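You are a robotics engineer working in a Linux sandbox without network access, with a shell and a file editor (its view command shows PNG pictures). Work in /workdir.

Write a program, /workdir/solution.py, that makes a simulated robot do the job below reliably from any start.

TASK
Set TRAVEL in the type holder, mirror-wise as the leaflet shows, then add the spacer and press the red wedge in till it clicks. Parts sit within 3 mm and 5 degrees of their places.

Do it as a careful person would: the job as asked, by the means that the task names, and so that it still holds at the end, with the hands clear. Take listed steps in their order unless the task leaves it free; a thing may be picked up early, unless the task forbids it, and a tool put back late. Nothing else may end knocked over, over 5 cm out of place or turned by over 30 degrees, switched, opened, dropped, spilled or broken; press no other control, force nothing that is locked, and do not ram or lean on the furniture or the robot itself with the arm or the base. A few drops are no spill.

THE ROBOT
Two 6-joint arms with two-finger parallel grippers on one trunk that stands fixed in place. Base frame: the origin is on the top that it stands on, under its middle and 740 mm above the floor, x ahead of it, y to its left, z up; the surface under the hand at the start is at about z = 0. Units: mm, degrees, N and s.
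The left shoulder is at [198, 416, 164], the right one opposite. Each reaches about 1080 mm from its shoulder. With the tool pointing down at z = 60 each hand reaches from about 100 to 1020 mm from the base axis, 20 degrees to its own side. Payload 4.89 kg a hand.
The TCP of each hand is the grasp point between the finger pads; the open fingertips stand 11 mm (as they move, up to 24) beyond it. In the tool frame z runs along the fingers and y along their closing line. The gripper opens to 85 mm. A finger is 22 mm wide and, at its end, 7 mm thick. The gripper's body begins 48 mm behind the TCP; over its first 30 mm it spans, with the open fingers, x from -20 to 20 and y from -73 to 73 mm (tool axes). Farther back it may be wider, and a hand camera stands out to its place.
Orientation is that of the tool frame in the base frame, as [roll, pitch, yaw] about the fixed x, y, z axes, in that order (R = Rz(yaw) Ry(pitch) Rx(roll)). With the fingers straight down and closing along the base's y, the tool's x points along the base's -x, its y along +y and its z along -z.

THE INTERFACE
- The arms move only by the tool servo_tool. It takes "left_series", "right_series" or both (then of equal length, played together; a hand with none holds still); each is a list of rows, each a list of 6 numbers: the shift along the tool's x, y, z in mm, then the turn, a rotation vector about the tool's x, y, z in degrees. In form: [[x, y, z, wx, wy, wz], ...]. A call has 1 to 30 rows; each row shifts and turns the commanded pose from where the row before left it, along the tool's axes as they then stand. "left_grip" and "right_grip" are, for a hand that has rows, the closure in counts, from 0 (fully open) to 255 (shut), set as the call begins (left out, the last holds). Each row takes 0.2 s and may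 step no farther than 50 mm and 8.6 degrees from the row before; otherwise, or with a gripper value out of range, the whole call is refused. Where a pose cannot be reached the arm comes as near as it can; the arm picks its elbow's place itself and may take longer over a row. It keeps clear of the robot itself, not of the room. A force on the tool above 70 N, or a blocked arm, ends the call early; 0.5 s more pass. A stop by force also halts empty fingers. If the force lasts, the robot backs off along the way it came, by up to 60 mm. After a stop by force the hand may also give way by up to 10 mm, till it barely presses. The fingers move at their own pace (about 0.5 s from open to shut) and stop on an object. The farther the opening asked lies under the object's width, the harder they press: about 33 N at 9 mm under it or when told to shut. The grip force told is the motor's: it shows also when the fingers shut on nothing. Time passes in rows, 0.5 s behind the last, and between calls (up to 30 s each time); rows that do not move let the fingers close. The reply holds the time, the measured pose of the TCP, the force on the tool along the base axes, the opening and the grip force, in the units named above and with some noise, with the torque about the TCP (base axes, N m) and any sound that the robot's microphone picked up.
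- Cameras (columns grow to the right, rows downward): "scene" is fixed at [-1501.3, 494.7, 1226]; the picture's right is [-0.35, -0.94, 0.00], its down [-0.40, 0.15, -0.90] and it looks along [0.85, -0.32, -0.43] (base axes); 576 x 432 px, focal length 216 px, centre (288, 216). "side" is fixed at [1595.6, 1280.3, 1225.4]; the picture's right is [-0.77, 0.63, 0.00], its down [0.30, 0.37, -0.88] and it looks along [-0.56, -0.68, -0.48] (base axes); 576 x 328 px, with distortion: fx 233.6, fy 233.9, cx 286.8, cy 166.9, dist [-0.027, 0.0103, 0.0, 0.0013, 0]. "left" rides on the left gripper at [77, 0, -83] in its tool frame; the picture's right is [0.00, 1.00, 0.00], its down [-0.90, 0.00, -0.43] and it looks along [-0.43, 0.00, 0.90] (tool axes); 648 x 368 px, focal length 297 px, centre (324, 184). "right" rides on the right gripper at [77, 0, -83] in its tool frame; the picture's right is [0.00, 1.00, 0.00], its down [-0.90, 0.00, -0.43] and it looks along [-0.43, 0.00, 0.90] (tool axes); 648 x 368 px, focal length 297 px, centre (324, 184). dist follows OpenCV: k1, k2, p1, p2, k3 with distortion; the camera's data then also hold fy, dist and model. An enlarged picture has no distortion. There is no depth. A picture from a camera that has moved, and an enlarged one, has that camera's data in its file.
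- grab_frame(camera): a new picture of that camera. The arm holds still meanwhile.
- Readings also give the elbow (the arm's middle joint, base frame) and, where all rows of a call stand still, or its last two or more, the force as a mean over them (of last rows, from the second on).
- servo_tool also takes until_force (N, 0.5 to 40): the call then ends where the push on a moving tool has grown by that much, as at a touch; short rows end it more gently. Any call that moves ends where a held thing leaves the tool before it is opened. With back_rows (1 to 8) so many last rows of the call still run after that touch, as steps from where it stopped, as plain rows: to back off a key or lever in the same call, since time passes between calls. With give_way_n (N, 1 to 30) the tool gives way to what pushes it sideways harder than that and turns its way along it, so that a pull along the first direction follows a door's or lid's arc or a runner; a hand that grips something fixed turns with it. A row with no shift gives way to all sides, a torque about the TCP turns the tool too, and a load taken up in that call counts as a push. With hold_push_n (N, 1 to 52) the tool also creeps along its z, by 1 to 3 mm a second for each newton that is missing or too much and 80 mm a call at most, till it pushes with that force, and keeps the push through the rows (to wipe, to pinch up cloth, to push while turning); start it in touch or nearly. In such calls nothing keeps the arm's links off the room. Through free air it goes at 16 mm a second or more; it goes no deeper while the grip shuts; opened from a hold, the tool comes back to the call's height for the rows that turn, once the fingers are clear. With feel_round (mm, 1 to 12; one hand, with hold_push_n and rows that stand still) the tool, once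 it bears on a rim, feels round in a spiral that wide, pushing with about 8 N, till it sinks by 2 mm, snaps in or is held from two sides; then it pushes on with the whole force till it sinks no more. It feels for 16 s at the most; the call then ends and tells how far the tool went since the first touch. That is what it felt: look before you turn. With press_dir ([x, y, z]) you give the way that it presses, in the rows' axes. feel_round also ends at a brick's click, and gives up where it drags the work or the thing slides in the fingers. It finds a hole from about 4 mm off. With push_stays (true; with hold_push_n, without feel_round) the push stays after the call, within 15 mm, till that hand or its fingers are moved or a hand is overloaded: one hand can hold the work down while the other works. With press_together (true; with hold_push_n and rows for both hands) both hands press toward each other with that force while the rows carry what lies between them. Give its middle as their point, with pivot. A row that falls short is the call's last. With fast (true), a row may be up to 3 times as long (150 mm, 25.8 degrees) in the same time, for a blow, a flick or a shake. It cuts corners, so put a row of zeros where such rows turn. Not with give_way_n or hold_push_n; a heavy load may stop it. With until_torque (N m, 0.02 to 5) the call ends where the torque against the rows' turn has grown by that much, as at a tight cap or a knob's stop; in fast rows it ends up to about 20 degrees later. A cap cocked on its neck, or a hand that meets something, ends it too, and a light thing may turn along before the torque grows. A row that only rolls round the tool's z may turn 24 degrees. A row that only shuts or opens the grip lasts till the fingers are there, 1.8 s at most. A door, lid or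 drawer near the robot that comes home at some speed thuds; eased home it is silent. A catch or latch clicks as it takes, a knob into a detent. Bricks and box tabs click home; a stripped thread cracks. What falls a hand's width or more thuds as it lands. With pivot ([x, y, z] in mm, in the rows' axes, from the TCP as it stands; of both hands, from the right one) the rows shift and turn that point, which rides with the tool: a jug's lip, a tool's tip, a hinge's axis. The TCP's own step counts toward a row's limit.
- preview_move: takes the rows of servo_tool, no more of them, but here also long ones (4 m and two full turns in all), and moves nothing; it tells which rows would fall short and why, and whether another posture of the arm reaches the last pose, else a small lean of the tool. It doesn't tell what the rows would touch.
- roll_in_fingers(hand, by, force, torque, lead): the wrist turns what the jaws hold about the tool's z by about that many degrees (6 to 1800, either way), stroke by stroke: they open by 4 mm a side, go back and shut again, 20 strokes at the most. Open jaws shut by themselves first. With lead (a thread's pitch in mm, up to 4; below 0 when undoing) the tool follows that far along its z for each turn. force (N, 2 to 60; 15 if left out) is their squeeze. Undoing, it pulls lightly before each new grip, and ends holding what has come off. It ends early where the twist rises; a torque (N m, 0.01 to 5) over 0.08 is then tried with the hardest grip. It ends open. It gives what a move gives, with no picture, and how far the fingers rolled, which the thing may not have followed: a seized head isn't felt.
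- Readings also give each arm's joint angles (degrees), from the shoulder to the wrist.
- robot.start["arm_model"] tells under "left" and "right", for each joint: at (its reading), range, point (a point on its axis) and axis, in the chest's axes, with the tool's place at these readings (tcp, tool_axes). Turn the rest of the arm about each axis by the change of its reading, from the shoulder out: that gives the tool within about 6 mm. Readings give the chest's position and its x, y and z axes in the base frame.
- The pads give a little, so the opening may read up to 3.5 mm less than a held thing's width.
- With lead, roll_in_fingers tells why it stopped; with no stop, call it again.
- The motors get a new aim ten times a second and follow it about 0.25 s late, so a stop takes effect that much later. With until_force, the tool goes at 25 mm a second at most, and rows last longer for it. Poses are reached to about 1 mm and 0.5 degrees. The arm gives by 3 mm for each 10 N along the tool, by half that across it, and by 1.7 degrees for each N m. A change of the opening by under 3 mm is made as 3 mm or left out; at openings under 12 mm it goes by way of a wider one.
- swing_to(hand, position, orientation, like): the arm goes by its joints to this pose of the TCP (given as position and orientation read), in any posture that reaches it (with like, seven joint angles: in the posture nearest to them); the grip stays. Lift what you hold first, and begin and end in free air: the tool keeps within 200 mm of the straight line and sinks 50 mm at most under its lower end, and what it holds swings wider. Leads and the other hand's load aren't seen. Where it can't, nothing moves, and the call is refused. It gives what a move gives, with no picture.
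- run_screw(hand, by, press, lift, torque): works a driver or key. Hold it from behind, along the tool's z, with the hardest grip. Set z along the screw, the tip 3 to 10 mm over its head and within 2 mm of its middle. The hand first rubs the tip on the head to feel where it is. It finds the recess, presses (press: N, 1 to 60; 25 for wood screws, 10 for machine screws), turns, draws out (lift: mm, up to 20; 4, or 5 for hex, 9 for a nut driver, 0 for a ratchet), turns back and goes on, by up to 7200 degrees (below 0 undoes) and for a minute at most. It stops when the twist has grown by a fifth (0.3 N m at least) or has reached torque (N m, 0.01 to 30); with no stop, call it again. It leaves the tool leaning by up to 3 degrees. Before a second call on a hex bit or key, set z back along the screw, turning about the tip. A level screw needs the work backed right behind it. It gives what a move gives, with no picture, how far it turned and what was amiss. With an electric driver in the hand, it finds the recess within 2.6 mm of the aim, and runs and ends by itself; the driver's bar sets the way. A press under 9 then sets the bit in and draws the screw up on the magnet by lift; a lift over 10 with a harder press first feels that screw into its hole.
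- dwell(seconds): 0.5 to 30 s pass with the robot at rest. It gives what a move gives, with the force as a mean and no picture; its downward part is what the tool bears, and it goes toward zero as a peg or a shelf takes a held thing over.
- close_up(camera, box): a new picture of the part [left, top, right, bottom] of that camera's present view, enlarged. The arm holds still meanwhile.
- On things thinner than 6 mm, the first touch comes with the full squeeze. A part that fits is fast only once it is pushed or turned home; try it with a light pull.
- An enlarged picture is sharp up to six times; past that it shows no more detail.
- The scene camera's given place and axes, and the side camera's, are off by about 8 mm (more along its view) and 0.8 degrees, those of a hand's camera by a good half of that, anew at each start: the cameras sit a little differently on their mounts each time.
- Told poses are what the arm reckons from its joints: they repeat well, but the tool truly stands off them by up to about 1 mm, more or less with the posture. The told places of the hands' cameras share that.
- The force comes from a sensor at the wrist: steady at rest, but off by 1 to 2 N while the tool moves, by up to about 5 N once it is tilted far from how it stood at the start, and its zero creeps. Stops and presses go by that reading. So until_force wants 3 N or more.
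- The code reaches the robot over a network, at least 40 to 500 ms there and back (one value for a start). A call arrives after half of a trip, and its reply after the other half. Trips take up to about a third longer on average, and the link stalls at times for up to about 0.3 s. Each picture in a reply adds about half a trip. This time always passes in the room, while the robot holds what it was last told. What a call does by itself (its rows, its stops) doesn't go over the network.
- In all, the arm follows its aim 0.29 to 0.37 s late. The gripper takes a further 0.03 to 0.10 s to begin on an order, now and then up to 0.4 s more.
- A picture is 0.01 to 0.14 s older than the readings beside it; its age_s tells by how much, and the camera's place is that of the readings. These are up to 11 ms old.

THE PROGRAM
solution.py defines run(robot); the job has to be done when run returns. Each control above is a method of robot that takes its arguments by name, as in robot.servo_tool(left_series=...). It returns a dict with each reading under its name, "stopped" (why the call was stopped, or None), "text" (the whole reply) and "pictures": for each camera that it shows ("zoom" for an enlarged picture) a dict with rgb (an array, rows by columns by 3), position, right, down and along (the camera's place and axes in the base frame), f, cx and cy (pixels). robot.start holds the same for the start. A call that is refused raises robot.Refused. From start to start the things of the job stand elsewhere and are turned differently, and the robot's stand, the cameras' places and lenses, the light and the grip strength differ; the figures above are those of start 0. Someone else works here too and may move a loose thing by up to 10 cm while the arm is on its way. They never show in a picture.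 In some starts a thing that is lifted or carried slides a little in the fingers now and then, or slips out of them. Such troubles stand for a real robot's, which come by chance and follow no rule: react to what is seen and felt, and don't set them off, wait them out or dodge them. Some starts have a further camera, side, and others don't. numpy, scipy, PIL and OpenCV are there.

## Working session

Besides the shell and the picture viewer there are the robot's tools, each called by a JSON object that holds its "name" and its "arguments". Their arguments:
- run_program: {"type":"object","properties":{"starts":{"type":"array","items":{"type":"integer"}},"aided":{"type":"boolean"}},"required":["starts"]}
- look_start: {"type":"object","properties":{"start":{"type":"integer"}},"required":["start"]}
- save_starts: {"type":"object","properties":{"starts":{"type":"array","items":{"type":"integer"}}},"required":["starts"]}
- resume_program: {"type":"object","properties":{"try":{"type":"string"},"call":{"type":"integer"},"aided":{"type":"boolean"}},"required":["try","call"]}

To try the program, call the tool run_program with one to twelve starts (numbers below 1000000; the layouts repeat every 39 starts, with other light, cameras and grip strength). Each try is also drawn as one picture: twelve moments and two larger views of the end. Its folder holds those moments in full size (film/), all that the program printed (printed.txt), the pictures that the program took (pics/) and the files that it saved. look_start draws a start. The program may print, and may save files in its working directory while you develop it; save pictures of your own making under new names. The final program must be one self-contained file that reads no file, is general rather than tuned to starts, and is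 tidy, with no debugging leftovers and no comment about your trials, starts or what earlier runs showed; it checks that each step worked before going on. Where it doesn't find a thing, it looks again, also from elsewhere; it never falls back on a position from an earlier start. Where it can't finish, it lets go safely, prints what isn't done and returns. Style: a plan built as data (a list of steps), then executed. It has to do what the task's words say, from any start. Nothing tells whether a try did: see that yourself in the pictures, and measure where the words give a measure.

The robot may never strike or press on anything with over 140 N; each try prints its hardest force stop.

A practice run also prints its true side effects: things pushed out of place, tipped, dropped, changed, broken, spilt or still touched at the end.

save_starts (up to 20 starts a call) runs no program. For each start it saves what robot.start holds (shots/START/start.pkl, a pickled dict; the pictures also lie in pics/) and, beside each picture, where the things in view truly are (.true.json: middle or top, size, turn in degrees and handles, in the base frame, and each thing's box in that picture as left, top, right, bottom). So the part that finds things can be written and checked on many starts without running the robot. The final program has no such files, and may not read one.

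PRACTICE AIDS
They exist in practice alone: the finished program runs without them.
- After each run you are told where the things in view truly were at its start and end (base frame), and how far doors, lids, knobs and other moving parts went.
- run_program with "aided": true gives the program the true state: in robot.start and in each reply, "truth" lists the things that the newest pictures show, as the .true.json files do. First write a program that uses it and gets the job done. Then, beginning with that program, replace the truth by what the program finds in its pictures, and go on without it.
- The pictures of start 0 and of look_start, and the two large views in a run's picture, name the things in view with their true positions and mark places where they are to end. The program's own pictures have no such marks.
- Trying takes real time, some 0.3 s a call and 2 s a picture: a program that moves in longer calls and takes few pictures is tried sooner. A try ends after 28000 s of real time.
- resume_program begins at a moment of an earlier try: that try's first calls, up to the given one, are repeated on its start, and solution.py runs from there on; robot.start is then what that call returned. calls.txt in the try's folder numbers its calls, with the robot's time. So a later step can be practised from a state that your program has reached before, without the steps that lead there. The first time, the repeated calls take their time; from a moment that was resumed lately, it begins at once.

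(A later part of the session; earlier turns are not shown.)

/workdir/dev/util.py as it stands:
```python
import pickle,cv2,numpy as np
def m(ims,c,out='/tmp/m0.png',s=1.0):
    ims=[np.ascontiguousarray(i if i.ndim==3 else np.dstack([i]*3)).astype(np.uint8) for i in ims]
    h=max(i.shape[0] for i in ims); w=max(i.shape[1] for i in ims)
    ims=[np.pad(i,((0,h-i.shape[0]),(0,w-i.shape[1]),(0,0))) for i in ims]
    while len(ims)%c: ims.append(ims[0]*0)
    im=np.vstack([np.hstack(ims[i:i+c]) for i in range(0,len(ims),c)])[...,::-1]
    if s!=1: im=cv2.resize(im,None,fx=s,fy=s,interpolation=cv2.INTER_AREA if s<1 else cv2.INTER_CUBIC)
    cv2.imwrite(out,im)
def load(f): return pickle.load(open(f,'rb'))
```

```bash
cd /workdir; ls; ls src dev; wc -l src/*; cat src/a_geom.py src/b_kin.py
```

```text
dev
layouts.txt
pics
runs
shots
solution.py
src
start0
dev:
arm0.py
cal1.pkl
cal10.pkl
cal13.pkl
cal19.pkl
cal23.pkl
cal24.pkl
cal27.pkl
cal3.pkl
cal35.pkl
cal7.pkl
env.py
explore1.py
explore2.py
explore3.py
explore4.py
explore5.py
explore6.py
explore7.py
fit_reach.py
fit_reach2.py
fit_reach3.py
gather1.py
glyphs.pkl
lib.py
lq.pkl
m1.py
m2.py
m3.py
m4.py
m5.py
m6.py
meas.py
mont.py
phys1.py
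phys2.py
phys3.py
phys4.py
probe2.py
reach.pkl
t_cal.py
t_holder.py
t_kin.py
t_reach.py
util.py
x32.pkl
x32b.pkl

src:
a_geom.py
b_kin.py
c_vision.py
d_scene.py
e_arm.py
  227 src/a_geom.py
  142 src/b_kin.py
  224 src/c_vision.py
  100 src/d_scene.py
  123 src/e_arm.py
  816 total
"""Set TRAVEL mirror-wise in the type holder, add the spacer and press the wedge home.

Units are mm, degrees and N.  A pose is a 4 x 4 matrix in the base frame.  The holder's
frame lies in the middle of its rim, x toward the handle, z up.  A part's frame lies in the
middle of its foot and has the holder's axes once the part is set.
"""
import functools
import itertools
from collections import namedtuple

import cv2
import numpy as np
from scipy import ndimage
from scipy.optimize import least_squares
from scipy.spatial.distance import cdist
from scipy.spatial.transform import Rotation

WORD = 'TRAVEL'
UP = np.array([0.0, 0.0, 1.0])


class Trouble(Exception):
    """A step did not work out."""


# ---------------------------------------------------------------- poses

def pose(rotation=np.eye(3), position=(0, 0, 0)):
    result = np.eye(4)
    result[:3, :3], result[:3, 3] = rotation, position
    return result


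def turn(axis, degrees):
    """The pose that turns about x, y or z."""
    c, s = np.cos(np.radians(degrees)), np.sin(np.radians(degrees))
    i, j = {'x': (1, 2), 'y': (2, 0), 'z': (0, 1)}[axis]
    result = np.eye(4)
    result[i, i], result[i, j], result[j, i], result[j, j] = c, -s, s, c
    return result


def shift(x, y, z):
    return pose(position=(x, y, z))


def twist(six):
    """The pose for a shift and a rotation vector."""
    return pose(Rotation.from_rotvec(six[3:6], degrees=True).as_matrix(), six[:3])


def difference(a, b):
    """Shift and rotation vector from pose a to pose b, in a's axes."""
    step = np.linalg.inv(a) @ b
    return np.r_[step[:3, 3], Rotation.from_matrix(step[:3, :3]).as_rotvec(degrees=True)]


def nudged(start, six):
    """The pose shifted, and turned about its own origin, in base axes."""
    return pose(twist(six)[:3, :3] @ start[:3, :3], start[:3, 3] + six[:3])


def apply(frame, points):
    return np.asarray(points, float) @ frame[:3, :3].T + frame[:3, 3]


def raised(start, height):
    return shift(0, 0, height) @ start


def angle_between(a, b):
    return np.degrees(np.arccos(np.clip(np.dot(a, b), -1, 1)))


def tool_pose(position, heading, pitch=0.0):
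    """Fingers down, the camera toward the heading, the fingertips swung its way by pitch."""
    return shift(*position) @ turn('z', heading) @ turn('x', 180) @ turn('y', pitch)


def box_corners(low, high):
    return np.array(list(itertools.product(*zip(low, high))), float)


# ---------------------------------------------------------------- the things of the job

RIM_HEIGHT = 37.0
CHANNEL_DEPTH = 11.0
CHANNEL_HEAD = 57.9
CASE_FLOOR = 5.0
BODY_DEPTH = 17.0
BODY_HEIGHT = 22.0
RELIEF = 2.0
HOLDER_BOXES = (
    ((-69.9, -16.1, -17), (69.9, 16.1, 0)),
    ((-63, -26, -37), (63, 26, -8)),
    ((-12, -48, -37), (12, 48, -29)),
    ((69, -4, -13), (84, 4, -4)),
    ((82, -11, -20), (152, 11, 2)),
)

# Body width and the outline of the raised letter seen from above, in tenths of a mm.
GLYPHS = {
    'T': (15.3, [[-67, 67, -67, 30, -58, 30, -53, 56, -16, 56, -16, -56, -38, -60, -38, -67,
                 38, -67, 38, -60, 16, -56, 16, 56, 53, 56, 58, 30, 67, 30, 67, 67]]),
    'R': (16.35, [[72, 67, -12, 67, -25, 63, -41, 54, -49, 36, -48, 16, -37, 0, -23, -8, -59, -57,
                   -72, -60, -72, -67, -28, -67, 7, -11, 24, -11, 24, -56, 8, -60, 8, -67, 72, -67,
                   72, -60, 56, -56, 56, 56, 72, 60],
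                  [-10, 52, 4, 56, 24, 56, 24, 1, -2, 2, -14, 10, -18, 20, -18, 39]]),
    'A': (16.9, [[-15, 67, -65, -57, -75, -60, -75, -67, -13, -67, -13, -60, -28, -56, -15, -23,
                  37, -23, 50, -56, 33, -60, 33, -67, 75, -67, 75, -60, 65, -57, 16, 67],
                 [11, 46, 32, -11, -11, -11]]),
    'V': (15.85, [[-70, 67, -70, 60, -58, 57, -7, -67, 7, -67, 60, 57, 70, 60, 70, 67, 13, 67,
                   13, 60, 26, 56, -10, -27, -44, 57, -32, 60, -32, 67]]),
    'E': (14.85, [[-56, 67, -56, 33, -46, 33, -42, 56, 13, 56, 13, 7, -23, 7, -27, 21, -37, 21,
                   -37, -19, -27, -19, -23, -5, 13, -5, 13, -56, -47, -55, -55, -29, -65, -29,
                   -63, -67, 65, -67, 65, -60, 48, -56, 48, 56, 65, 60, 65, 67]]),
    'L': (14.35, [[-7, 67, -7, 60, 13, 56, 13, -56, -44, -56, -53, -27, -62, -27, -59, -67,
                   62, -67, 62, -60, 45, -56, 45, 56, 62, 60, 62, 67]]),
}


class Edges:
    """Points along a thing's edges, with their directions and the two faces that meet there."""

    def __init__(self, lines, spacing, fewest=0):
        rows = []
        for a, b, face_1, face_2, bright_left in lines:
            a, b = np.array(a, float), np.array(b, float)
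            length = np.linalg.norm(b - a)
            count = max(int(length / spacing), fewest)
            rows += [np.r_[a + (b - a) * (k + 0.5) / count, (b - a) / length, face_1, face_2, bright_left]
                     for k in range(count)]
        rows = np.array(rows)
        self.points, self.directions, self.faces_1, self.faces_2 = np.split(rows[:, :12], 4, axis=1)
        self.bright_left = rows[:, 12]


def ring(points):
    return zip(points, np.roll(points, -1, axis=0))


def outline_lines(outline, height, hole=False):
    """The edges of a level face that is brighter than what lies round it."""
    if (cv2.contourArea(np.float32(outline), oriented=True) < 0) != hole:
        outline = outline[::-1]
    return [((*a, height), (*b, height), UP, UP, 1) for a, b in ring(outline)]


def prism_lines(profile):
    """The edges of a counter-clockwise (x, z) profile drawn out over the channel's width."""
    normals = [np.array([b[1] - a[1], 0, a[0] - b[0]]) / np.linalg.norm(b - a) for a, b in ring(profile)]
    half, lines = BODY_DEPTH / 2, []
    for k, (a, b) in enumerate(ring(profile)):
        lines.append(((a[0], -half, a[1]), (a[0], half, a[1]), normals[k - 1], normals[k], 0))
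        lines += [((a[0], side * half, a[1]), (b[0], side * half, b[1]), normals[k], (0, side, 0), 0)
                  for side in (-1, 1)]
    return lines, normals


class Part:
    """A letter, the spacer or the wedge: its shape and its place in the holder."""

    def __init__(self, name, profile, head, outlines=(), alike=(np.eye(4),)):
        self.name, self.outlines, self.alike = name, outlines, alike
        self.profile = np.array(profile, float)
        self.width, self.body_height = np.ptp(self.profile, axis=0)
        self.height = self.body_height + (RELIEF if outlines else 0)
        self.middle = np.array([0, 0, self.body_height / 2])
        self.place = shift(head - self.width / 2, 0, -CHANNEL_DEPTH)
        self.corners = np.array([(x, side * BODY_DEPTH / 2, z and self.height)
                                 for x, z in self.profile for side in (-1, 1)])
        lines, normals = prism_lines(self.profile)
        self.faces = normals + [np.array([0.0, side, 0.0]) for side in (-1, 1)]
        self.body_edges = Edges(lines, 2.0)
        for k, outline in enumerate(outlines):
            lines += outline_lines(outline, self.height, hole=k > 0)
        self.edges = Edges(lines, 1.5)

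    def resting(self, face, x, y, yaw, support):
        """The pose with that face down on a level support, the middle over (x, y)."""
        axis = np.cross(face, -UP)
        size = np.linalg.norm(axis)
        axis = axis / size if size > 1e-6 else np.array([0.0, 1.0, 0.0])
        lying = turn('z', yaw) @ twist(np.r_[0, 0, 0, axis * angle_between(face, -UP)])
        middle = apply(lying, self.middle)
        return shift(x - middle[0], y - middle[1], support - self.lowest(lying)) @ lying

    def lowest(self, at):
        return apply(at, self.corners)[:, 2].min()

    def face_down(self, at):
        return max(self.faces, key=lambda face: -(at[:3, :3] @ face)[2])

    def relief(self, step):
        """Level points over the letter's face and how much of each the letter covers."""
        fine = 0.05
        size = np.round(np.array([self.width - 0.6, BODY_DEPTH - 0.6]) / step).astype(int)
        canvas = np.zeros(np.round(size[::-1] * step / fine).astype(int), np.float32)
        centre = np.array(canvas.shape[::-1]) / 2 - 0.5
        cv2.fillPoly(canvas, [np.round(o / fine + centre).astype(np.int32) for o in self.outlines], 1.0)
        x, y = np.meshgrid(*[(np.arange(n) - (n - 1) / 2) * step for n in size])
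        cover = cv2.resize(canvas, tuple(size), interpolation=cv2.INTER_AREA)
        return np.dstack([x, y, np.full_like(x, self.height)]), cover


def make_parts():
    """The parts in the order of the leaflet, from the handle's end on."""
    def block(width, height):
        return [(-width / 2, 0), (width / 2, 0), (width / 2, height), (-width / 2, height)]

    parts, head = [], CHANNEL_HEAD
    for letter in WORD:
        width, outlines = GLYPHS[letter]
        outlines = [np.reshape(o, (-1, 2)) / 10 for o in outlines]
        parts.append(Part(letter, block(width, BODY_HEIGHT), head, outlines))
        head -= width
    over = shift(0, 0, 20) @ turn('y', 180)
    parts.append(Part('spacer', block(12, 20), head,
                      alike=(np.eye(4), turn('z', 180), over, turn('z', 180) @ over)))
    parts.append(Part('wedge', [(-1.7, 0), (6.75, 0), (6.75, 22), (-6.75, 22)], head - 12))
    return parts


RIM_CORNERS = np.array([(-1, -1, 0), (1, -1, 0), (1, 1, 0), (-1, 1, 0)]) * (69.85, 16.05, 0)
RIM_EDGES = Edges(outline_lines(RIM_CORNERS[:, :2], 0), 3.0, fewest=30)


# ---------------------------------------------------------------- the robot's build

ARM_FOOT = np.array([60.0, -420.0, 164.0])
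SIDE_OFFSET, UPPER_ARM, FOREARM, WRIST, HAND = 134.0, 425.0, 392.0, 100.0, 242.0
JOINT_RANGE = np.array([(-170, 170), (-50, 100), (12, 162), (-60, 265), (10, 170), (-168, 168)])
MIRROR = {'right': np.eye(4), 'left': np.diag([1.0, -1.0, 1.0, 1.0])}
CAMERA = np.array([77.0, 0.0, -83.0])
CAMERA_PITCH = 25.6
CAMERA_POSE = shift(*CAMERA) @ turn('y', -CAMERA_PITCH) @ turn('z', 90)
FOCAL, PICTURE_SIZE = 297.0, np.array([648.0, 368.0])
PAD_WIDTH, PAD_THICKNESS, PAD_ROUNDING = 22.0, 7.0, 4.5
FULL_OPENING = 85.0
PARKED = {'left': tool_pose((-300, 700, 380), 330), 'right': tool_pose((400, -300, 400), 180)}
HEAD_POST, HEAD_POST_RADIUS = np.array([-30.0, 0.0]), 36.0

# Each link as a row of balls: its frame, its two ends, the number of balls and their radius.
LINKS = (
    (0, (0, 0, -140), (0, 0, 0), 4, 80),
    (0, (0, 50, 0), (0, 155, 0), 3, 78),
    (1, (0, 137, -370), (0, 137, -60), 7, 63),
    (1, (0, 0, 0), (0, 150, 0), 4, 42),
    (2, (0, 7, -330), (0, 7, -60), 6, 50),
    (2, (0, 0, 0), (0, 134, 0), 3, 71),
    (3, (0, 0, -280), (0, 0, -100), 5, 62),
    (3, (80, 0, -100), (80, 0, -100), 1, 22),
    (3, (0, 0, -50), (0, 0, 0), 2, 38),
)
BALL_FRAMES = np.concatenate([[frame] * count for frame, _, _, count, _ in LINKS])
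BALL_PLACES = np.concatenate([np.linspace((*a, 1), (*b, 1), count) for _, a, b, count, _ in LINKS])
BALL_RADII = np.concatenate([[radius] * count for _, _, _, count, radius in LINKS])
TRUNK_BALLS, HAND_BALLS = slice(0, 14), slice(24, None)


def tip_reach(opening):
    """How far the fingertips stand beyond the TCP."""
    return np.interp(opening, (0, 18, 25, 31, 45, 65, 85), (23.9, 24.2, 23.8, 23.3, 21.4, 17.4, 10.8))


def finger_hulls(opening):
    """Corner sets, in the tool frame, of the pads, their backs and their links."""
    gap, tip, hulls = opening / 2, tip_reach(opening), []
    for side in (-1, 1):
        pad = box_corners((-11, gap, tip - 38), (11, gap + PAD_THICKNESS, tip))
        back = box_corners((-7.5, gap + 6, tip - 38), (7.5, gap + 13.5, tip - 6))
        link = np.r_[box_corners((-14, gap, tip - 45), (14, gap + 24, tip - 36)),
                     box_corners((-20, 5, -78), (20, 73, -60))]
        hulls += [corners * (1, side, 1) for corners in (pad, back, link)]
    return hulls


def pad_points(opening, spacing):
    """Points over a pad's face with its rounded corners, as (x, 0, z) in the tool frame."""
    half = PAD_WIDTH / 2
    x, back = np.meshgrid(np.linspace(-half, half, int(PAD_WIDTH / spacing) + 1), np.arange(0, 30, spacing))
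    outward = np.maximum(np.abs(x) - half + PAD_ROUNDING, 0)
    back = back + PAD_ROUNDING - np.sqrt(PAD_ROUNDING ** 2 - outward ** 2)
    return np.column_stack([x.ravel(), 0 * x.ravel(), tip_reach(opening) - back.ravel()])


@functools.lru_cache(None)
def hand_points(opening):
    """Points over the outside of the whole hand, in the tool frame."""
    def lattice(low, high, spacing):
        return list(itertools.product(*[np.linspace(a, b, int((b - a) / spacing) + 2) for a, b in zip(low, high)]))

    gap, tip = opening / 2, tip_reach(opening)
    finger = np.vstack([pad_points(opening, 4.4) + (0, gap + y, 0) for y in (0, PAD_THICKNESS)]
                       + [lattice((-7.5, gap + 13, tip - 30), (7.5, gap + 13.5, tip - 6), 7),
                          lattice((-14, gap, tip - 45), (14, gap + 24, tip - 36), 15),
                          lattice((-20, 0, -78), (20, 73, -48), 35)])
    body = [(40 * np.cos(a), 40 * np.sin(a), z) for a in np.radians(range(0, 360, 45)) for z in range(-80, -300, -40)]
    return np.vstack([finger, finger * (1, -1, 1), body, lattice((65, -22, -120), (97, 22, -78), 30),
                      lattice((-57, -20, -122), (-35, 20, -80), 50)])


def looking_at(point, distance, heading, pitch):
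    """The tool's pose that puts the point in the middle of its camera's picture."""
    tool = tool_pose((0, 0, 0), heading, pitch)
    return shift(*(point - apply(tool @ CAMERA_POSE, (0, 0, distance)))) @ tool


def arm_frames(joints):
    """Shoulder, elbow, wrist and the tool's pose of an arm built like the right one."""
    j1, j2, j3, j4, j5, j6 = joints
    shoulder = shift(*ARM_FOOT) @ turn('z', j1)
    elbow = shoulder @ turn('y', j2) @ shift(0, 0, UPPER_ARM)
    wrist = elbow @ turn('y', j3) @ shift(0, 0, FOREARM)
    tool = (wrist @ turn('y', -j4) @ shift(WRIST, SIDE_OFFSET, 0) @ turn('x', 90 - j5)
            @ turn('y', 180) @ turn('z', j6) @ shift(0, 0, HAND))
    return shoulder, elbow, wrist, tool


def tool_at(side, joints):
    return MIRROR[side] @ arm_frames(joints)[3] @ MIRROR[side]


def joints_for(side, tool):
    """The joint angles for a tool pose, elbow up and wrist outward; None beyond reach."""
    tool = MIRROR[side] @ tool @ MIRROR[side]
    tool_x, tool_z = tool[:3, 0], tool[:3, 2]
    centre = tool[:3, 3] - HAND * tool_z - ARM_FOOT
    radius = np.hypot(*centre[:2])
    if radius < SIDE_OFFSET + 10:
        return None
    j1 = np.arctan2(centre[1], centre[0]) - np.arcsin(SIDE_OFFSET / radius)
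    j1 = (j1 + np.pi) % (2 * np.pi) - np.pi
    out, across = np.array([np.cos(j1), np.sin(j1), 0]), np.array([-np.sin(j1), np.cos(j1), 0])
    lean = np.arctan2(-tool_z @ out, -tool_z[2])
    link = np.cos(lean) * out - np.sin(lean) * UP
    wrist = centre - WRIST * link
    ahead, above = wrist @ out, wrist[2]
    bend = (ahead ** 2 + above ** 2 - UPPER_ARM ** 2 - FOREARM ** 2) / (2 * UPPER_ARM * FOREARM)
    if abs(bend) >= 1:
        return None
    j3 = np.arccos(bend)
    j2 = np.arctan2(ahead, above) - np.arctan2(FOREARM * np.sin(j3), UPPER_ARM + FOREARM * bend)
    j5 = np.pi / 2 - np.arcsin(np.clip(tool_z @ across, -1, 1))
    j6 = np.arctan2(-link @ -tool[:3, 1], -link @ tool_x)
    return np.degrees([j1, j2, j3, j2 + j3 - lean, j5, j6])


def arm_balls(side, joints):
    frames = MIRROR[side] @ np.array(arm_frames(joints))
    return np.einsum('nij,nj->ni', frames[BALL_FRAMES], BALL_PLACES)[:, :3]


OTHER_ARM = {'left': arm_balls('right', joints_for('right', PARKED['right'])),
             'right': arm_balls('left', joints_for('left', PARKED['left']))}


def reach_margin(side, tool):
    """How far the arm keeps from the robot itself, the other arm parked; negative out of reach."""
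    joints = joints_for(side, tool)
    if joints is None or np.any(joints < JOINT_RANGE[:, 0]) or np.any(joints > JOINT_RANGE[:, 1]):
        return -np.inf
    balls, radii = arm_balls(side, joints), BALL_RADII
    own = cdist(balls[HAND_BALLS], balls[TRUNK_BALLS]) - radii[HAND_BALLS, None] - radii[TRUNK_BALLS]
    other = cdist(balls, OTHER_ARM[side]) - radii[:, None] - radii
    post = np.linalg.norm(balls[:, :2] - HEAD_POST, axis=1) - radii - HEAD_POST_RADIUS
    return min(own.min(), other.min(), post.min())
```

```bash
cd /workdir; cat src/c_vision.py src/d_scene.py
```

```text
# ---------------------------------------------------------------- seeing

MOUNT_DOUBT = np.array([4.0, 4.0, 6.0, 0.6, 0.6, 0.6])


def sample(image, pixels):
    """The image's values at these pixels, zero outside."""
    flat = np.float32(pixels).reshape(-1, 2)
    grid = np.resize(flat, (len(flat) // 512 + 1, 512, 2))
    values = cv2.remap(image, grid, None, cv2.INTER_LINEAR).reshape(-1, *image.shape[2:])
    return values[:len(flat)].reshape(*pixels.shape[:-1], *image.shape[2:])


def greenness(tone):
    return tone[..., 1] - (tone[..., 0] + tone[..., 2]) / 2


def redness(tone):
    return tone[..., 0] - tone[..., 1]


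def yellowness(tone):
    return (tone[..., 0] + tone[..., 1]) / 2 - tone[..., 2]


class Picture:
    """A picture of a hand's camera.  It follows later changes of that camera's correction."""

    def __init__(self, data, correction, tool, opening):
        self.rgb = np.ascontiguousarray(data['rgb'], np.uint8)
        self.tone = np.log(self.rgb + np.float32(25))
        self.told = pose(np.column_stack([data['right'], data['down'], data['along']]), data['position'])
        self.focal, self.centre = data['f'], np.array([data['cx'], data['cy']]) - 0.5
        self.correction, self.slopes = correction, {}
        self.in_view = 1 - self.silhouette(apply(tool, hull) for hull in finger_hulls(opening))
        self.in_view[:2] = self.in_view[-2:] = self.in_view[:, :2] = self.in_view[:, -2:] = 0

    @property
    def camera(self):
        return self.told @ twist(self.correction)

    def project(self, points, camera=None):
        camera = self.camera if camera is None else camera
        local = (points - camera[:3, 3]) @ camera[:3, :3]
        return self.centre + self.focal * local[..., :2] / np.maximum(local[..., 2:], 1)

    def on_level(self, pixels, height):
        camera = self.camera
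        flat = (pixels - self.centre) / self.focal
        rays = np.concatenate([flat, np.ones_like(flat[..., :1])], axis=-1) @ camera[:3, :3].T
        return camera[:3, 3] + rays * (height - camera[2, 3]) / np.minimum(rays[..., 2:], -0.05)

    def scale(self, point):
        """Pixels to the mm at that point."""
        camera = self.camera
        return self.focal / max((point - camera[:3, 3]) @ camera[:3, 2], 20)

    def shows(self, points):
        return sample(self.in_view, self.project(points)) > 0.9

    def silhouette(self, hulls):
        mask = np.zeros(self.rgb.shape[:2], np.float32)
        for hull in hulls:
            pixels = np.clip(self.project(hull), -9000, 9000).round().astype(np.int32)
            cv2.fillConvexPoly(mask, cv2.convexHull(pixels), 1.0)
        return mask

    def slope(self, blur):
        """The gradient of whichever colour changes most, as the height of a step."""
        blur = max(0.8, round(blur * 2) / 2)
        if blur not in self.slopes:
            smooth = cv2.GaussianBlur(self.rgb / np.float32(130), (0, 0), blur)
            both = np.stack([cv2.Sobel(smooth, -1, *order, ksize=1) for order in ((1, 0), (0, 1))], axis=-1)
            strongest = (both ** 2).sum(-1).argmax(-1)[..., None, None]
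            self.slopes[blur] = np.take_along_axis(both, strongest, 2)[:, :, 0] * np.float32(1.25 * blur)
        return self.slopes[blur]

    def edge_view(self, edges, at):
        """The edge points that face the camera: their numbers, pixels and normals."""
        camera, points = self.camera, apply(at, edges.points)
        toward = (camera[:3, 3] - points) @ at[:3, :3]
        toward /= np.linalg.norm(toward, axis=1, keepdims=True)
        facing = np.maximum((toward * edges.faces_1).sum(1), (toward * edges.faces_2).sum(1)) > 0.15
        pixels = self.project(points, camera)
        along = self.project(points + edges.directions @ at[:3, :3].T, camera) - pixels
        length = np.linalg.norm(along, axis=1)
        shown = np.flatnonzero(facing & (length > 0.3 * length.max()) & (sample(self.in_view, pixels) > 0.9))
        return shown, pixels[shown], along[shown, ::-1] * (1, -1) / length[shown, None]

    def edges_found(self, edges, at, reach, hidden=None):
        """Where the edges show within reach: model points, pixels, normals and the steps' heights."""
        shown, pixels, normals = self.edge_view(edges, at)
        if hidden and len(shown):
            keep = ~hidden(apply(at, edges.points[shown]), self.camera[:3, 3])
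            shown, pixels, normals = shown[keep], pixels[keep], normals[keep]
        scale = self.scale(at[:3, 3])
        offsets = np.linspace(-1, 1, 41)
        span = max(reach * scale, 1.5)
        trail = pixels[:, None] + span * offsets[:, None] * normals[:, None]
        steps = (sample(self.slope(0.12 * scale), trail) * normals[:, None]).sum(-1)
        steps = np.where(edges.bright_left[shown, None] > 0, steps, np.abs(steps))
        peaks = np.zeros_like(steps)
        peaks[:, 1:-1] = steps[:, 1:-1] * (steps[:, 1:-1] >= np.maximum(steps[:, :-2], steps[:, 2:]))
        best = (np.minimum(peaks, 0.3 + 0.1 * peaks) * (1 - 0.6 * offsets ** 2)).argmax(1)
        rows = np.arange(len(shown))
        return edges.points[shown], trail[rows, best], normals, peaks[rows, best]


FAINTEST_EDGE, EDGE_NOISE = 0.035, 0.5


def refine(pictures, edges, at, freedom, axes=np.eye(3), reaches=(1.5, 0.8, 0.6), hidden=None):
    """Fit a thing's pose to the pictures' edges; freedom is how far it may shift and turn in those axes.

    Gives the pose and the share of its edges that were found in place.
    """
    pivot = pose(axes, apply(at, edges.points.mean(0)))
    local = np.linalg.inv(pivot) @ at
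    free = np.flatnonzero(freedom)
    stiffness = np.array(freedom, float)[free] ** -2
    scales = [picture.scale(pivot[:3, 3]) for picture in pictures]
    values = np.zeros(6)

    def misses(values, found):
        placed = pivot @ twist(values) @ local
        return np.concatenate([((picture.project(apply(placed, points)) - pixels) * normals).sum(1) / scale
                               for picture, scale, (points, pixels, normals, _) in zip(pictures, scales, found)])

    for reach in reaches:
        found = [picture.edges_found(edges, pivot @ twist(values) @ local, reach, hidden) for picture in pictures]
        strong = np.concatenate([steps for *_, steps in found]) > FAINTEST_EDGE
        if strong.sum() < 8:
            return at, 0.0
        miss = misses(values, found)
        slopes = np.column_stack([(misses(values + 0.01 * np.eye(6)[k], found) - miss) / 0.01 for k in free])
        change = np.zeros(len(free))
        for spread in np.array([1.0, 0.5, 0.3, 0.3]) * reach:
            weighted = slopes.T * strong / (1 + ((miss + slopes @ change) / spread) ** 2) / EDGE_NOISE ** 2
            change = -np.linalg.solve(weighted @ slopes + np.diag(stiffness),
                                      weighted @ miss + stiffness * values[free])
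        values[free] += change
    tolerance = max(0.35, 0.7 / min(scales))
    return pivot @ twist(values) @ local, np.mean(strong & (np.abs(misses(values, found)) < tolerance))


def likeness(a, b):
    """Normalised correlation."""
    a, b = a - a.mean(), b - b.mean()
    return (a * b).sum() / (np.sqrt((a * a).sum() * (b * b).sum()) + 1e-9)


def holder_guesses(picture):
    """Poses at which the picture's colours suggest the holder, the likeliest first."""
    step, level = 2.5, 20.0
    x, y = np.meshgrid(np.arange(-150, 900, step), np.arange(-450, 1050, step))
    pixels = picture.project(np.dstack([x, y, np.full_like(x, level)]))
    ground = np.clip(sample(greenness(picture.tone), pixels), -0.35, 0.12)
    u, v = np.meshgrid(*[np.arange(-70, 71) * step] * 2)
    best, best_yaw = np.full(ground.shape, -1.0), np.zeros(ground.shape)
    for yaw in range(0, 360, 6):
        along, across, _ = np.moveaxis(apply(turn('z', -yaw), np.dstack([u, v, 0 * u])), -1, 0)
        pattern = np.zeros(u.shape, np.float32)
        for (low, high), value in reversed(list(zip(HOLDER_BOXES, (-0.4, -1.0, -1.0, -0.4, -0.7)))):
            pattern[(along > low[0]) & (along < high[0]) & (across > low[1]) & (across < high[1])] = value
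        pattern = cv2.GaussianBlur(pattern, (0, 0), 1.0) - cv2.GaussianBlur(pattern, (0, 0), 8.0)
        score = cv2.filter2D(ground, -1, pattern / np.linalg.norm(pattern))
        best_yaw[score > best] = yaw
        best = np.maximum(best, score)
    rows, columns = np.nonzero(best == ndimage.maximum_filter(best, 41))
    for k in np.argsort(-best[rows, columns])[:3]:
        cell = rows[k], columns[k]
        yield shift(x[cell], y[cell], RIM_HEIGHT) @ turn('z', best_yaw[cell]), best[cell]


def search(pictures, edges, poses, span, step, plane=np.eye(3)[:2]):
    """Try each pose at shifts up to span in that plane; give them best first, each at its best shift."""
    steps = np.arange(-span, span + 0.1, step)
    shifts = np.array(list(itertools.product(steps, steps))) @ plane
    middle = apply(poses[0], edges.points.mean(0))
    totals, counts = np.zeros((len(poses), len(shifts))), np.zeros((len(poses), 1))
    for picture in pictures:
        slope = picture.slope(0.55 * step * picture.scale(middle))
        field = slope / (np.linalg.norm(slope, axis=2, keepdims=True) + np.float32(0.12))
        moves = picture.project(middle + shifts) - picture.project(middle)
        for k, at in enumerate(poses):
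            shown, pixels, normals = picture.edge_view(edges, at)
            agreement = np.einsum('snk,nk->sn', sample(field, pixels + moves[:, None]), normals)
            totals[k] += (agreement * np.where(edges.bright_left[shown] > 0, np.abs(agreement), agreement)).sum(1)
            counts[k] += len(shown)
    scores = totals / (counts + 5)
    return [shift(*shifts[scores[k].argmax()]) @ poses[k] for k in np.argsort(-scores.max(1))]


def rim_in(picture, guess):
    """The rim's pose as this one picture shows it, and the share of its edges found."""
    at = search([picture], RIM_EDGES, [guess @ turn('z', yaw) for yaw in range(-6, 7, 2)], 16, 2)[0]
    return refine([picture], RIM_EDGES, at, (5, 5, 5, 1, 1, 3), reaches=(3, 1.5, 0.8))


def fit_camera(sightings, holder, correction):
    """Correct the camera's mount so that the sightings of the rim's corners agree; give the holder's pose.

    A sighting that will not agree with the others is taken off the list.
    """
    def placed(values):
        return nudged(holder, np.r_[values[6:9], 0, 0, values[9]])

    def misses(values):
        corners = apply(placed(values), RIM_CORNERS)
        return np.array([(picture.project(corners, picture.told @ twist(values)) - pixels).ravel()
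                         / (1 + 0.2 * picture.scale(holder[:3, 3])) for picture, pixels in sightings])

    def residuals(values):
        return np.r_[misses(values).ravel() * 2, values[:6] / MOUNT_DOUBT, (placed(values)[2, 3] - RIM_HEIGHT) / 0.3]

    while True:
        values = least_squares(residuals, np.r_[correction, np.zeros(4)], loss='soft_l1', f_scale=1.5).x
        worst = np.abs(misses(values)).max(1)
        if worst.max() < 3 or len(sightings) == 1:
            correction[:] = values[:6]
            return placed(values)
        del sightings[worst.argmax()]


# ---------------------------------------------------------------- what stands on the table

Care = namedtuple('Care', 'reach gap intrusion')
CARES = (Care(8, 1.5, 0), Care(4, 1.2, 30), Care(1, 0.3, 300))
CELL, MAP_CORNER, TALLEST = 10.0, np.array([-500.0, -700.0]), 300.0
CELLS = MAP_CORNER + CELL * np.moveaxis(np.indices((150, 190)), 0, -1)
TABLE_GREEN = 0.09


def grown(hull, margin):
    """A hull's corners with a level margin round them."""
    return np.vstack([hull + (margin * np.cos(a), margin * np.sin(a), 0) for a in np.radians(range(0, 360, 45))])


class Room:
    """The free room over the table: known things as upright boxes, all else as a map of heights."""

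    def __init__(self, hulls, table, heights):
        self.table, self.heights = table, heights
        boxes = [cv2.minAreaRect(np.float32(hull[:, :2])) for hull in hulls]
        self.axes = np.reshape([turn('z', angle)[:2, :2].T for _, _, angle in boxes], (-1, 2))
        self.middles = (self.axes * np.repeat([box[0] for box in boxes], 2, axis=0).reshape(-1, 2)).sum(1)
        self.halves = np.ravel([box[1] for box in boxes]) / 2
        self.tops = np.array([hull[:, 2].max() for hull in hulls])

    def apart(self, points):
        """Each point's distance from the known things; negative inside."""
        beside = np.abs(points[:, :2] @ self.axes.T - self.middles) - self.halves
        apart = np.maximum(np.maximum(beside[:, ::2], beside[:, 1::2]), points[:, 2:] - self.tops)
        return apart.min(1, initial=np.inf)

    def gap(self, points):
        """The least distance of the points from the table and the known things."""
        return min(self.apart(points).min(), points[:, 2].min() - self.table)

    def intrusion(self, points):
        """How deep the points reach into room that was not seen to be empty."""
        cells = np.clip(np.round((points[:, :2] - MAP_CORNER) / CELL), 0, np.array(self.heights.shape) - 1)
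        return (self.heights[tuple(cells.astype(int).T)] - points[:, 2]).max()

    def allows(self, side, tool, opening, care):
        if reach_margin(side, tool) < care.reach:
            return False
        points = apply(tool, hand_points(round(opening)))
        return self.intrusion(points) <= care.intrusion and self.gap(points) >= care.gap

    def hides(self, points, eye):
        toward = (eye - points) / np.linalg.norm(eye - points, axis=1, keepdims=True)
        rays = points[:, None] + np.array([1.5, 4, 8, 13, 19, 26])[:, None] * toward[:, None]
        return (self.apart(rays.reshape(-1, 3)) < -0.2).reshape(rays.shape[:2]).any(1)


class Scene:
    """Where things were last seen."""

    def __init__(self):
        self.holder, self.places, self.spares = None, {}, []
        self.heights = np.full(CELLS.shape[:2], TALLEST)
        self.bare = np.zeros(CELLS.shape[:2], bool)

    @property
    def table(self):
        return 0.0 if self.holder is None else self.holder[2, 3] - RIM_HEIGHT

    def holder_hulls(self):
        return [] if self.holder is None else [apply(self.holder, box_corners(*box)) for box in HOLDER_BOXES]

    def room(self, without=None):
        parts = [apply(at, part.corners) for part, at in self.places.items() if part is not without]
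        return Room(self.holder_hulls() + parts + self.spares, self.table, self.heights)

    def chart(self, pictures):
        """Map how tall unknown things may be: room is empty where the table shows through it."""
        low = [grown(hull, 6) for hull in self.holder_hulls()] + [grown(hull, 42) for hull in self.spares]
        low += [grown(apply(at, part.corners), 42 if part.outlines else 6) for part, at in self.places.items()]
        levels = np.arange(0, TALLEST + 1, 15)
        points = np.stack([np.dstack([CELLS, np.full(CELLS.shape[:2], self.table + z)]) for z in levels], axis=2)
        empty = np.zeros(points.shape[:3], bool)
        empty[..., -1] = True
        for picture in pictures:
            green = np.float32(cv2.blur(greenness(picture.tone), (3, 3)) > TABLE_GREEN) * picture.in_view
            through = np.maximum(green, picture.silhouette(low) * picture.in_view)
            pixels = picture.project(points)
            empty |= sample(cv2.erode(through, None), pixels) > 0.5
            self.bare |= sample(green, pixels[:, :, 0]) > 0.5
        tall = ndimage.maximum_filter(levels[empty.argmax(2)], 3)
        self.heights = self.table + np.where(tall > 0, tall, -TALLEST)

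    def free_spots(self, without):
        """Places on the bare table with room round them, the handiest first."""
        points = np.column_stack([CELLS.reshape(-1, 2), np.full(self.bare.size, self.table)])
        room = np.minimum(ndimage.distance_transform_edt(self.bare).ravel() * CELL, self.room(without).apart(points))
        merit = np.where(room > 40, np.minimum(room, 80), -np.inf) - 0.2 * np.linalg.norm(points - self.holder[:3, 3], axis=1)
        spots = []
        while len(spots) < 6 and merit.max() > -np.inf:
            spots.append(points[merit.argmax(), :2])
            merit[np.linalg.norm(points[:, :2] - spots[-1], axis=1) < 70] = -np.inf
        return spots
```

```bash
cd /workdir; cat src/e_arm.py dev/env.py dev/gather1.py dev/t_cal.py
```

```text
# ---------------------------------------------------------------- moving

ROW_STEP, ROW_TURN, MOST_ROWS = 36.0, 7.5, 30
TRAVEL_LEVELS = (0, 150, 220, 300, 400)


def in_rows(poses, step=ROW_STEP):
    """The poses after the first, with others put between them so that each is one row from the last."""
    result = []
    for a, b in zip(poses, poses[1:]):
        six = difference(a, b)
        count = int(max(np.linalg.norm(six[:3]) / step, np.linalg.norm(six[3:]) / ROW_TURN)) + 1
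        result += [a @ twist(six * k / count) for k in range(1, count + 1)]
    return result


def way_between(side, start, goal, level):
    """Up to the level, over by the joints, and down; None where the arm cannot get that high."""
    ends = [raised(end, max(level - end[2, 3], 0)) for end in (start, goal)]
    joints = [joints_for(side, end) for end in ends]
    if any(angles is None for angles in joints):
        return None
    count = int(np.abs(joints[1] - joints[0]).max() / 6) + 2
    over = [tool_at(side, angles) for angles in np.linspace(*joints, count)]
    for tool, height in zip(over, np.linspace(ends[0][2, 3], ends[1][2, 3], count)):
        tool[2, 3] = height
    return in_rows([start] + over + [goal])


class Arm:
    """One arm with its gripper and camera.  aim is the pose that it has been told to hold."""

    def __init__(self, robot, side):
        self.robot, self.side = robot, side
        self.correction, self.calibrated, self.sounds = np.zeros(6), False, set()
        self.read(robot.start)
        self.aim = self.tool

    def read(self, reply):
        rotation = Rotation.from_euler('xyz', reply[self.side + '_orientation'], degrees=True)
        self.tool = pose(rotation.as_matrix(), reply[self.side + '_position'])
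        self.force = np.array(reply[self.side + '_wrist_force'])
        self.opening = reply[self.side + '_gripper_width']
        self.sounds.add(str(reply.get('heard')))

    def send(self, poses, opening=None, **options):
        """One call of the servo; gives why it was stopped, if it was."""
        options[self.side + '_series'] = [difference(a, b).tolist() for a, b in zip([self.aim] + poses, poses)]
        if opening is not None:
            options[self.side + '_grip'] = int(np.clip(round(3 * (FULL_OPENING - opening)), 0, 255))
        try:
            reply = self.robot.servo_tool(**options)
        except self.robot.Refused as refusal:
            raise Trouble(f'a move was refused: {refusal}')
        self.read(reply)
        self.aim = self.tool if reply['stopped'] else poses[-1]
        return reply['stopped']

    def follow(self, poses, opening=None, touch=None):
        """Run through the poses; with touch (N), end at a touch and tell whether there was one."""
        for first in range(0, len(poses), MOST_ROWS):
            stopped = self.send(poses[first:first + MOST_ROWS], opening, **({'until_force': touch} if touch else {}))
            if stopped and touch and 'force' in stopped:
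                return True
            miss = difference(self.aim, self.tool)
            if stopped or np.linalg.norm(miss[:3]) > 6 or np.linalg.norm(miss[3:]) > 2.5:
                self.aim = self.tool
                raise Trouble(stopped or 'the arm fell short of its aim')
            self.aim = self.aim @ twist(0.4 * miss)
        return False

    def line(self, goal, step=ROW_STEP, **options):
        return self.follow(in_rows([self.aim, goal], step), **options)

    def grip(self, opening):
        self.follow([self.aim], opening)

    def travel(self, goal, room, opening=None, load=np.empty((0, 3))):
        """Go to the goal by the lowest way that keeps clear; load is what it holds, in the tool frame."""
        outline = np.vstack([hand_points(round(max(self.opening, opening or 0))), load])

        def risk(way):
            reach = min(reach_margin(self.side, tool) for tool in way)
            points = np.vstack([apply(tool, outline) for tool in way])
            return (10 * np.clip(6 - reach, 0, 100) + 20 * max(10 - room.gap(points), 0)
                    + max(room.intrusion(points) + 10, 0))

        ways = [way for level in TRAVEL_LEVELS if (way := way_between(self.side, self.aim, goal, level))]
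        if not ways:
            raise Trouble('the arm cannot get there')
        self.follow(min(ways, key=lambda way: risk(way) + 0.01 * len(way)), opening)

    def look(self):
        data = self.robot.grab_frame(camera=self.side)['pictures'][self.side]
        return Picture(data, self.correction, self.tool, self.opening)

    def close_up(self, points, margin):
        """An enlarged picture of these points and a margin (mm) round them."""
        eye = self.tool @ CAMERA_POSE @ twist(self.correction)
        local = apply(np.linalg.inv(eye), points)
        depth = np.maximum(local[:, 2:], 20)
        low = (PICTURE_SIZE / 2 + FOCAL * (local[:, :2] - margin) / depth).min(0)
        high = (PICTURE_SIZE / 2 + FOCAL * (local[:, :2] + margin) / depth).max(0)
        half = PICTURE_SIZE / 2 * np.clip(((high - low) / PICTURE_SIZE).max(), 1 / 6, 1)
        middle = np.clip((low + high) / 2, half, PICTURE_SIZE - half)
        reply = self.robot.close_up(camera=self.side, box=np.r_[middle - half, middle + half].tolist())
        return Picture(reply['pictures']['zoom'], self.correction, self.tool, self.opening)

    def views_of(self, point, room, count):
        """Poses from which to see the point, as unlike each other as can be, in the order of the wrist's roll."""
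        for care in CARES:
            poses = [looking_at(point, distance, heading, pitch) for distance in (200, 300)
                     for pitch in (0, -12, CAMERA_PITCH) for heading in range(0, 360, 30)]
            poses = [tool for tool in poses if room.allows(self.side, tool, FULL_OPENING, care._replace(gap=15))]
            if len(poses) >= count:
                break
        traits = np.array([np.r_[(point - apply(tool, CAMERA)) / 150, tool[:3, 1] / 2] for tool in poses])
        chosen = [0] if poses else []
        while len(chosen) < min(count, len(poses)):
            chosen.append(cdist(traits, traits[chosen]).min(1).argmax())
        return sorted((poses[k] for k in chosen), key=lambda tool: joints_for(self.side, tool)[5])


import pickle,glob,time,sys,os
sys.path.insert(0,'/workdir/dev')
from util import m, load
for f in sorted(glob.glob('/workdir/src/*.py')): exec(compile(open(f).read(),f,'exec'))
np.set_printoptions(suppress=True,linewidth=170,precision=2)
def draw(pic,edges,at,im=None,col=(255,255,0)):
    im=pic.rgb.copy() if im is None else im
    sh,px,n=pic.edge_view(edges,at)
    for p in px: cv2.circle(im,tuple((p*8).round().astype(int)),7,col,-1,cv2.LINE_AA,3)
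    return im
def yaw_of(T): return np.degrees(np.arctan2(T[1,0],T[0,0]))
def g1(start):
    d=load(sorted(glob.glob('/workdir/runs/*_start%d/g1.pkl'%start))[-1])
    d['pics']=[(e['tag'],Picture(e['data'],d['correction'],e['tool'],e['opening'])) for e in d['log']]
    return d
G1=[1,24,3,10,23,27,13,19,35,7]

import pickle
LOG=[]
_init=Picture.__init__
def _rec(self,data,correction,tool,opening):
    _init(self,data,correction,tool,opening); LOG.append(dict(data=dict(data),tool=tool,opening=opening,tag=TAG[0]))
Picture.__init__=_rec
TAG=['']
SURVEY_VIEWS = [tool_pose(p, 180, CAMERA_PITCH) for p in ((330, 700, 400), (380, 450, 400), (320, 130, 400))]
def run(robot):
    L,R=Arm(robot,'left'),Arm(robot,'right'); scene=Scene(); truth={}
    for A in (R,L): A.line(raised(A.aim,400-A.aim[2,3]))
    R.travel(PARKED['right'],scene.room())
    pics=[]; best=None; TAG[0]='wide'
    for v in SURVEY_VIEWS:
        L.travel(v,scene.room()); p=L.look(); pics.append(p)
        for t in robot.grab_frame(camera='left')['truth']: truth[t['name']]=t
        g,s=next(holder_guesses(p))
        if best is None or s>best[0]: best=(s,rim_in(p,g))
    scene.holder=best[1][0]; scene.holder=shift(*scene.holder[:2,3],37)@turn('z',np.degrees(np.arctan2(scene.holder[1,0],scene.holder[0,0])))
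    scene.chart(pics); S=[]; TAG[0]='cal'
    for v in L.views_of(scene.holder[:3,3],scene.room(),4):
        L.travel(v,scene.room()); p=L.close_up(apply(scene.holder,RIM_CORNERS),14)
        at,q=rim_in(p,scene.holder); c=apply(at,RIM_CORNERS)
        if q>.7 and p.shows(c).all(): S.append((p,p.project(c))); scene.holder=fit_camera(S,scene.holder,L.correction)
        print(round(q,2),end=' ')
    print(round(float(best[0]),1),len(S),L.correction.round(2),scene.holder[:3,3].round(1))
    TAG[0]='zoom'
    L.travel(SURVEY_VIEWS[1],scene.room())
    for n in ('type case','steel spacer','red locking wedge'):
        if n in truth: L.close_up(np.array([truth[n]['centre']]),100 if 'case' in n else 20)
    for n in ('brass letter v type','brass letter f type'): L.close_up(np.array([truth[n]['centre']]),55)
    pickle.dump(dict(log=LOG,truth=truth,holder=scene.holder,correction=L.correction),open('g1.pkl','wb'))
exec(open('/workdir/dev/env.py').read())
for st in G1:
    d=g1(st); d['correction'][:]=0
    H=None; S=[]; o=''
    for tag,p in d['pics']:
        if tag=='wide':
            g,s=next(holder_guesses(p)); at,q=rim_in(p,g); o+=' %.1f/%.2f/%.0f'%(s,q,at[2,3])
            if q>.8 and s>3: S.append((p,p.project(apply(at,RIM_CORNERS)))); H=g
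    H=fit_camera(S,H,d['correction']); o+=' | '+str(H[:3,3].round(1))
    for tag,p in d['pics']:
        if tag=='cal':
            at,q=rim_in(p,H); c=apply(at,RIM_CORNERS); o+=' %.2f'%q
            if q>.8 and p.shows(c).all(): S.append((p,p.project(c))); H=fit_camera(S,H,d['correction'])
    c=apply(H,RIM_CORNERS)
    print(st,o,H[:3,3].round(1),round(yaw_of(H),2),d['correction'],np.array([np.abs(p.project(c)-px).max()/p.scale(H[:3,3]) for p,px in S]))
    pickle.dump((H,d['correction']),open('/workdir/dev/cal%d.pkl'%st,'wb'))
```

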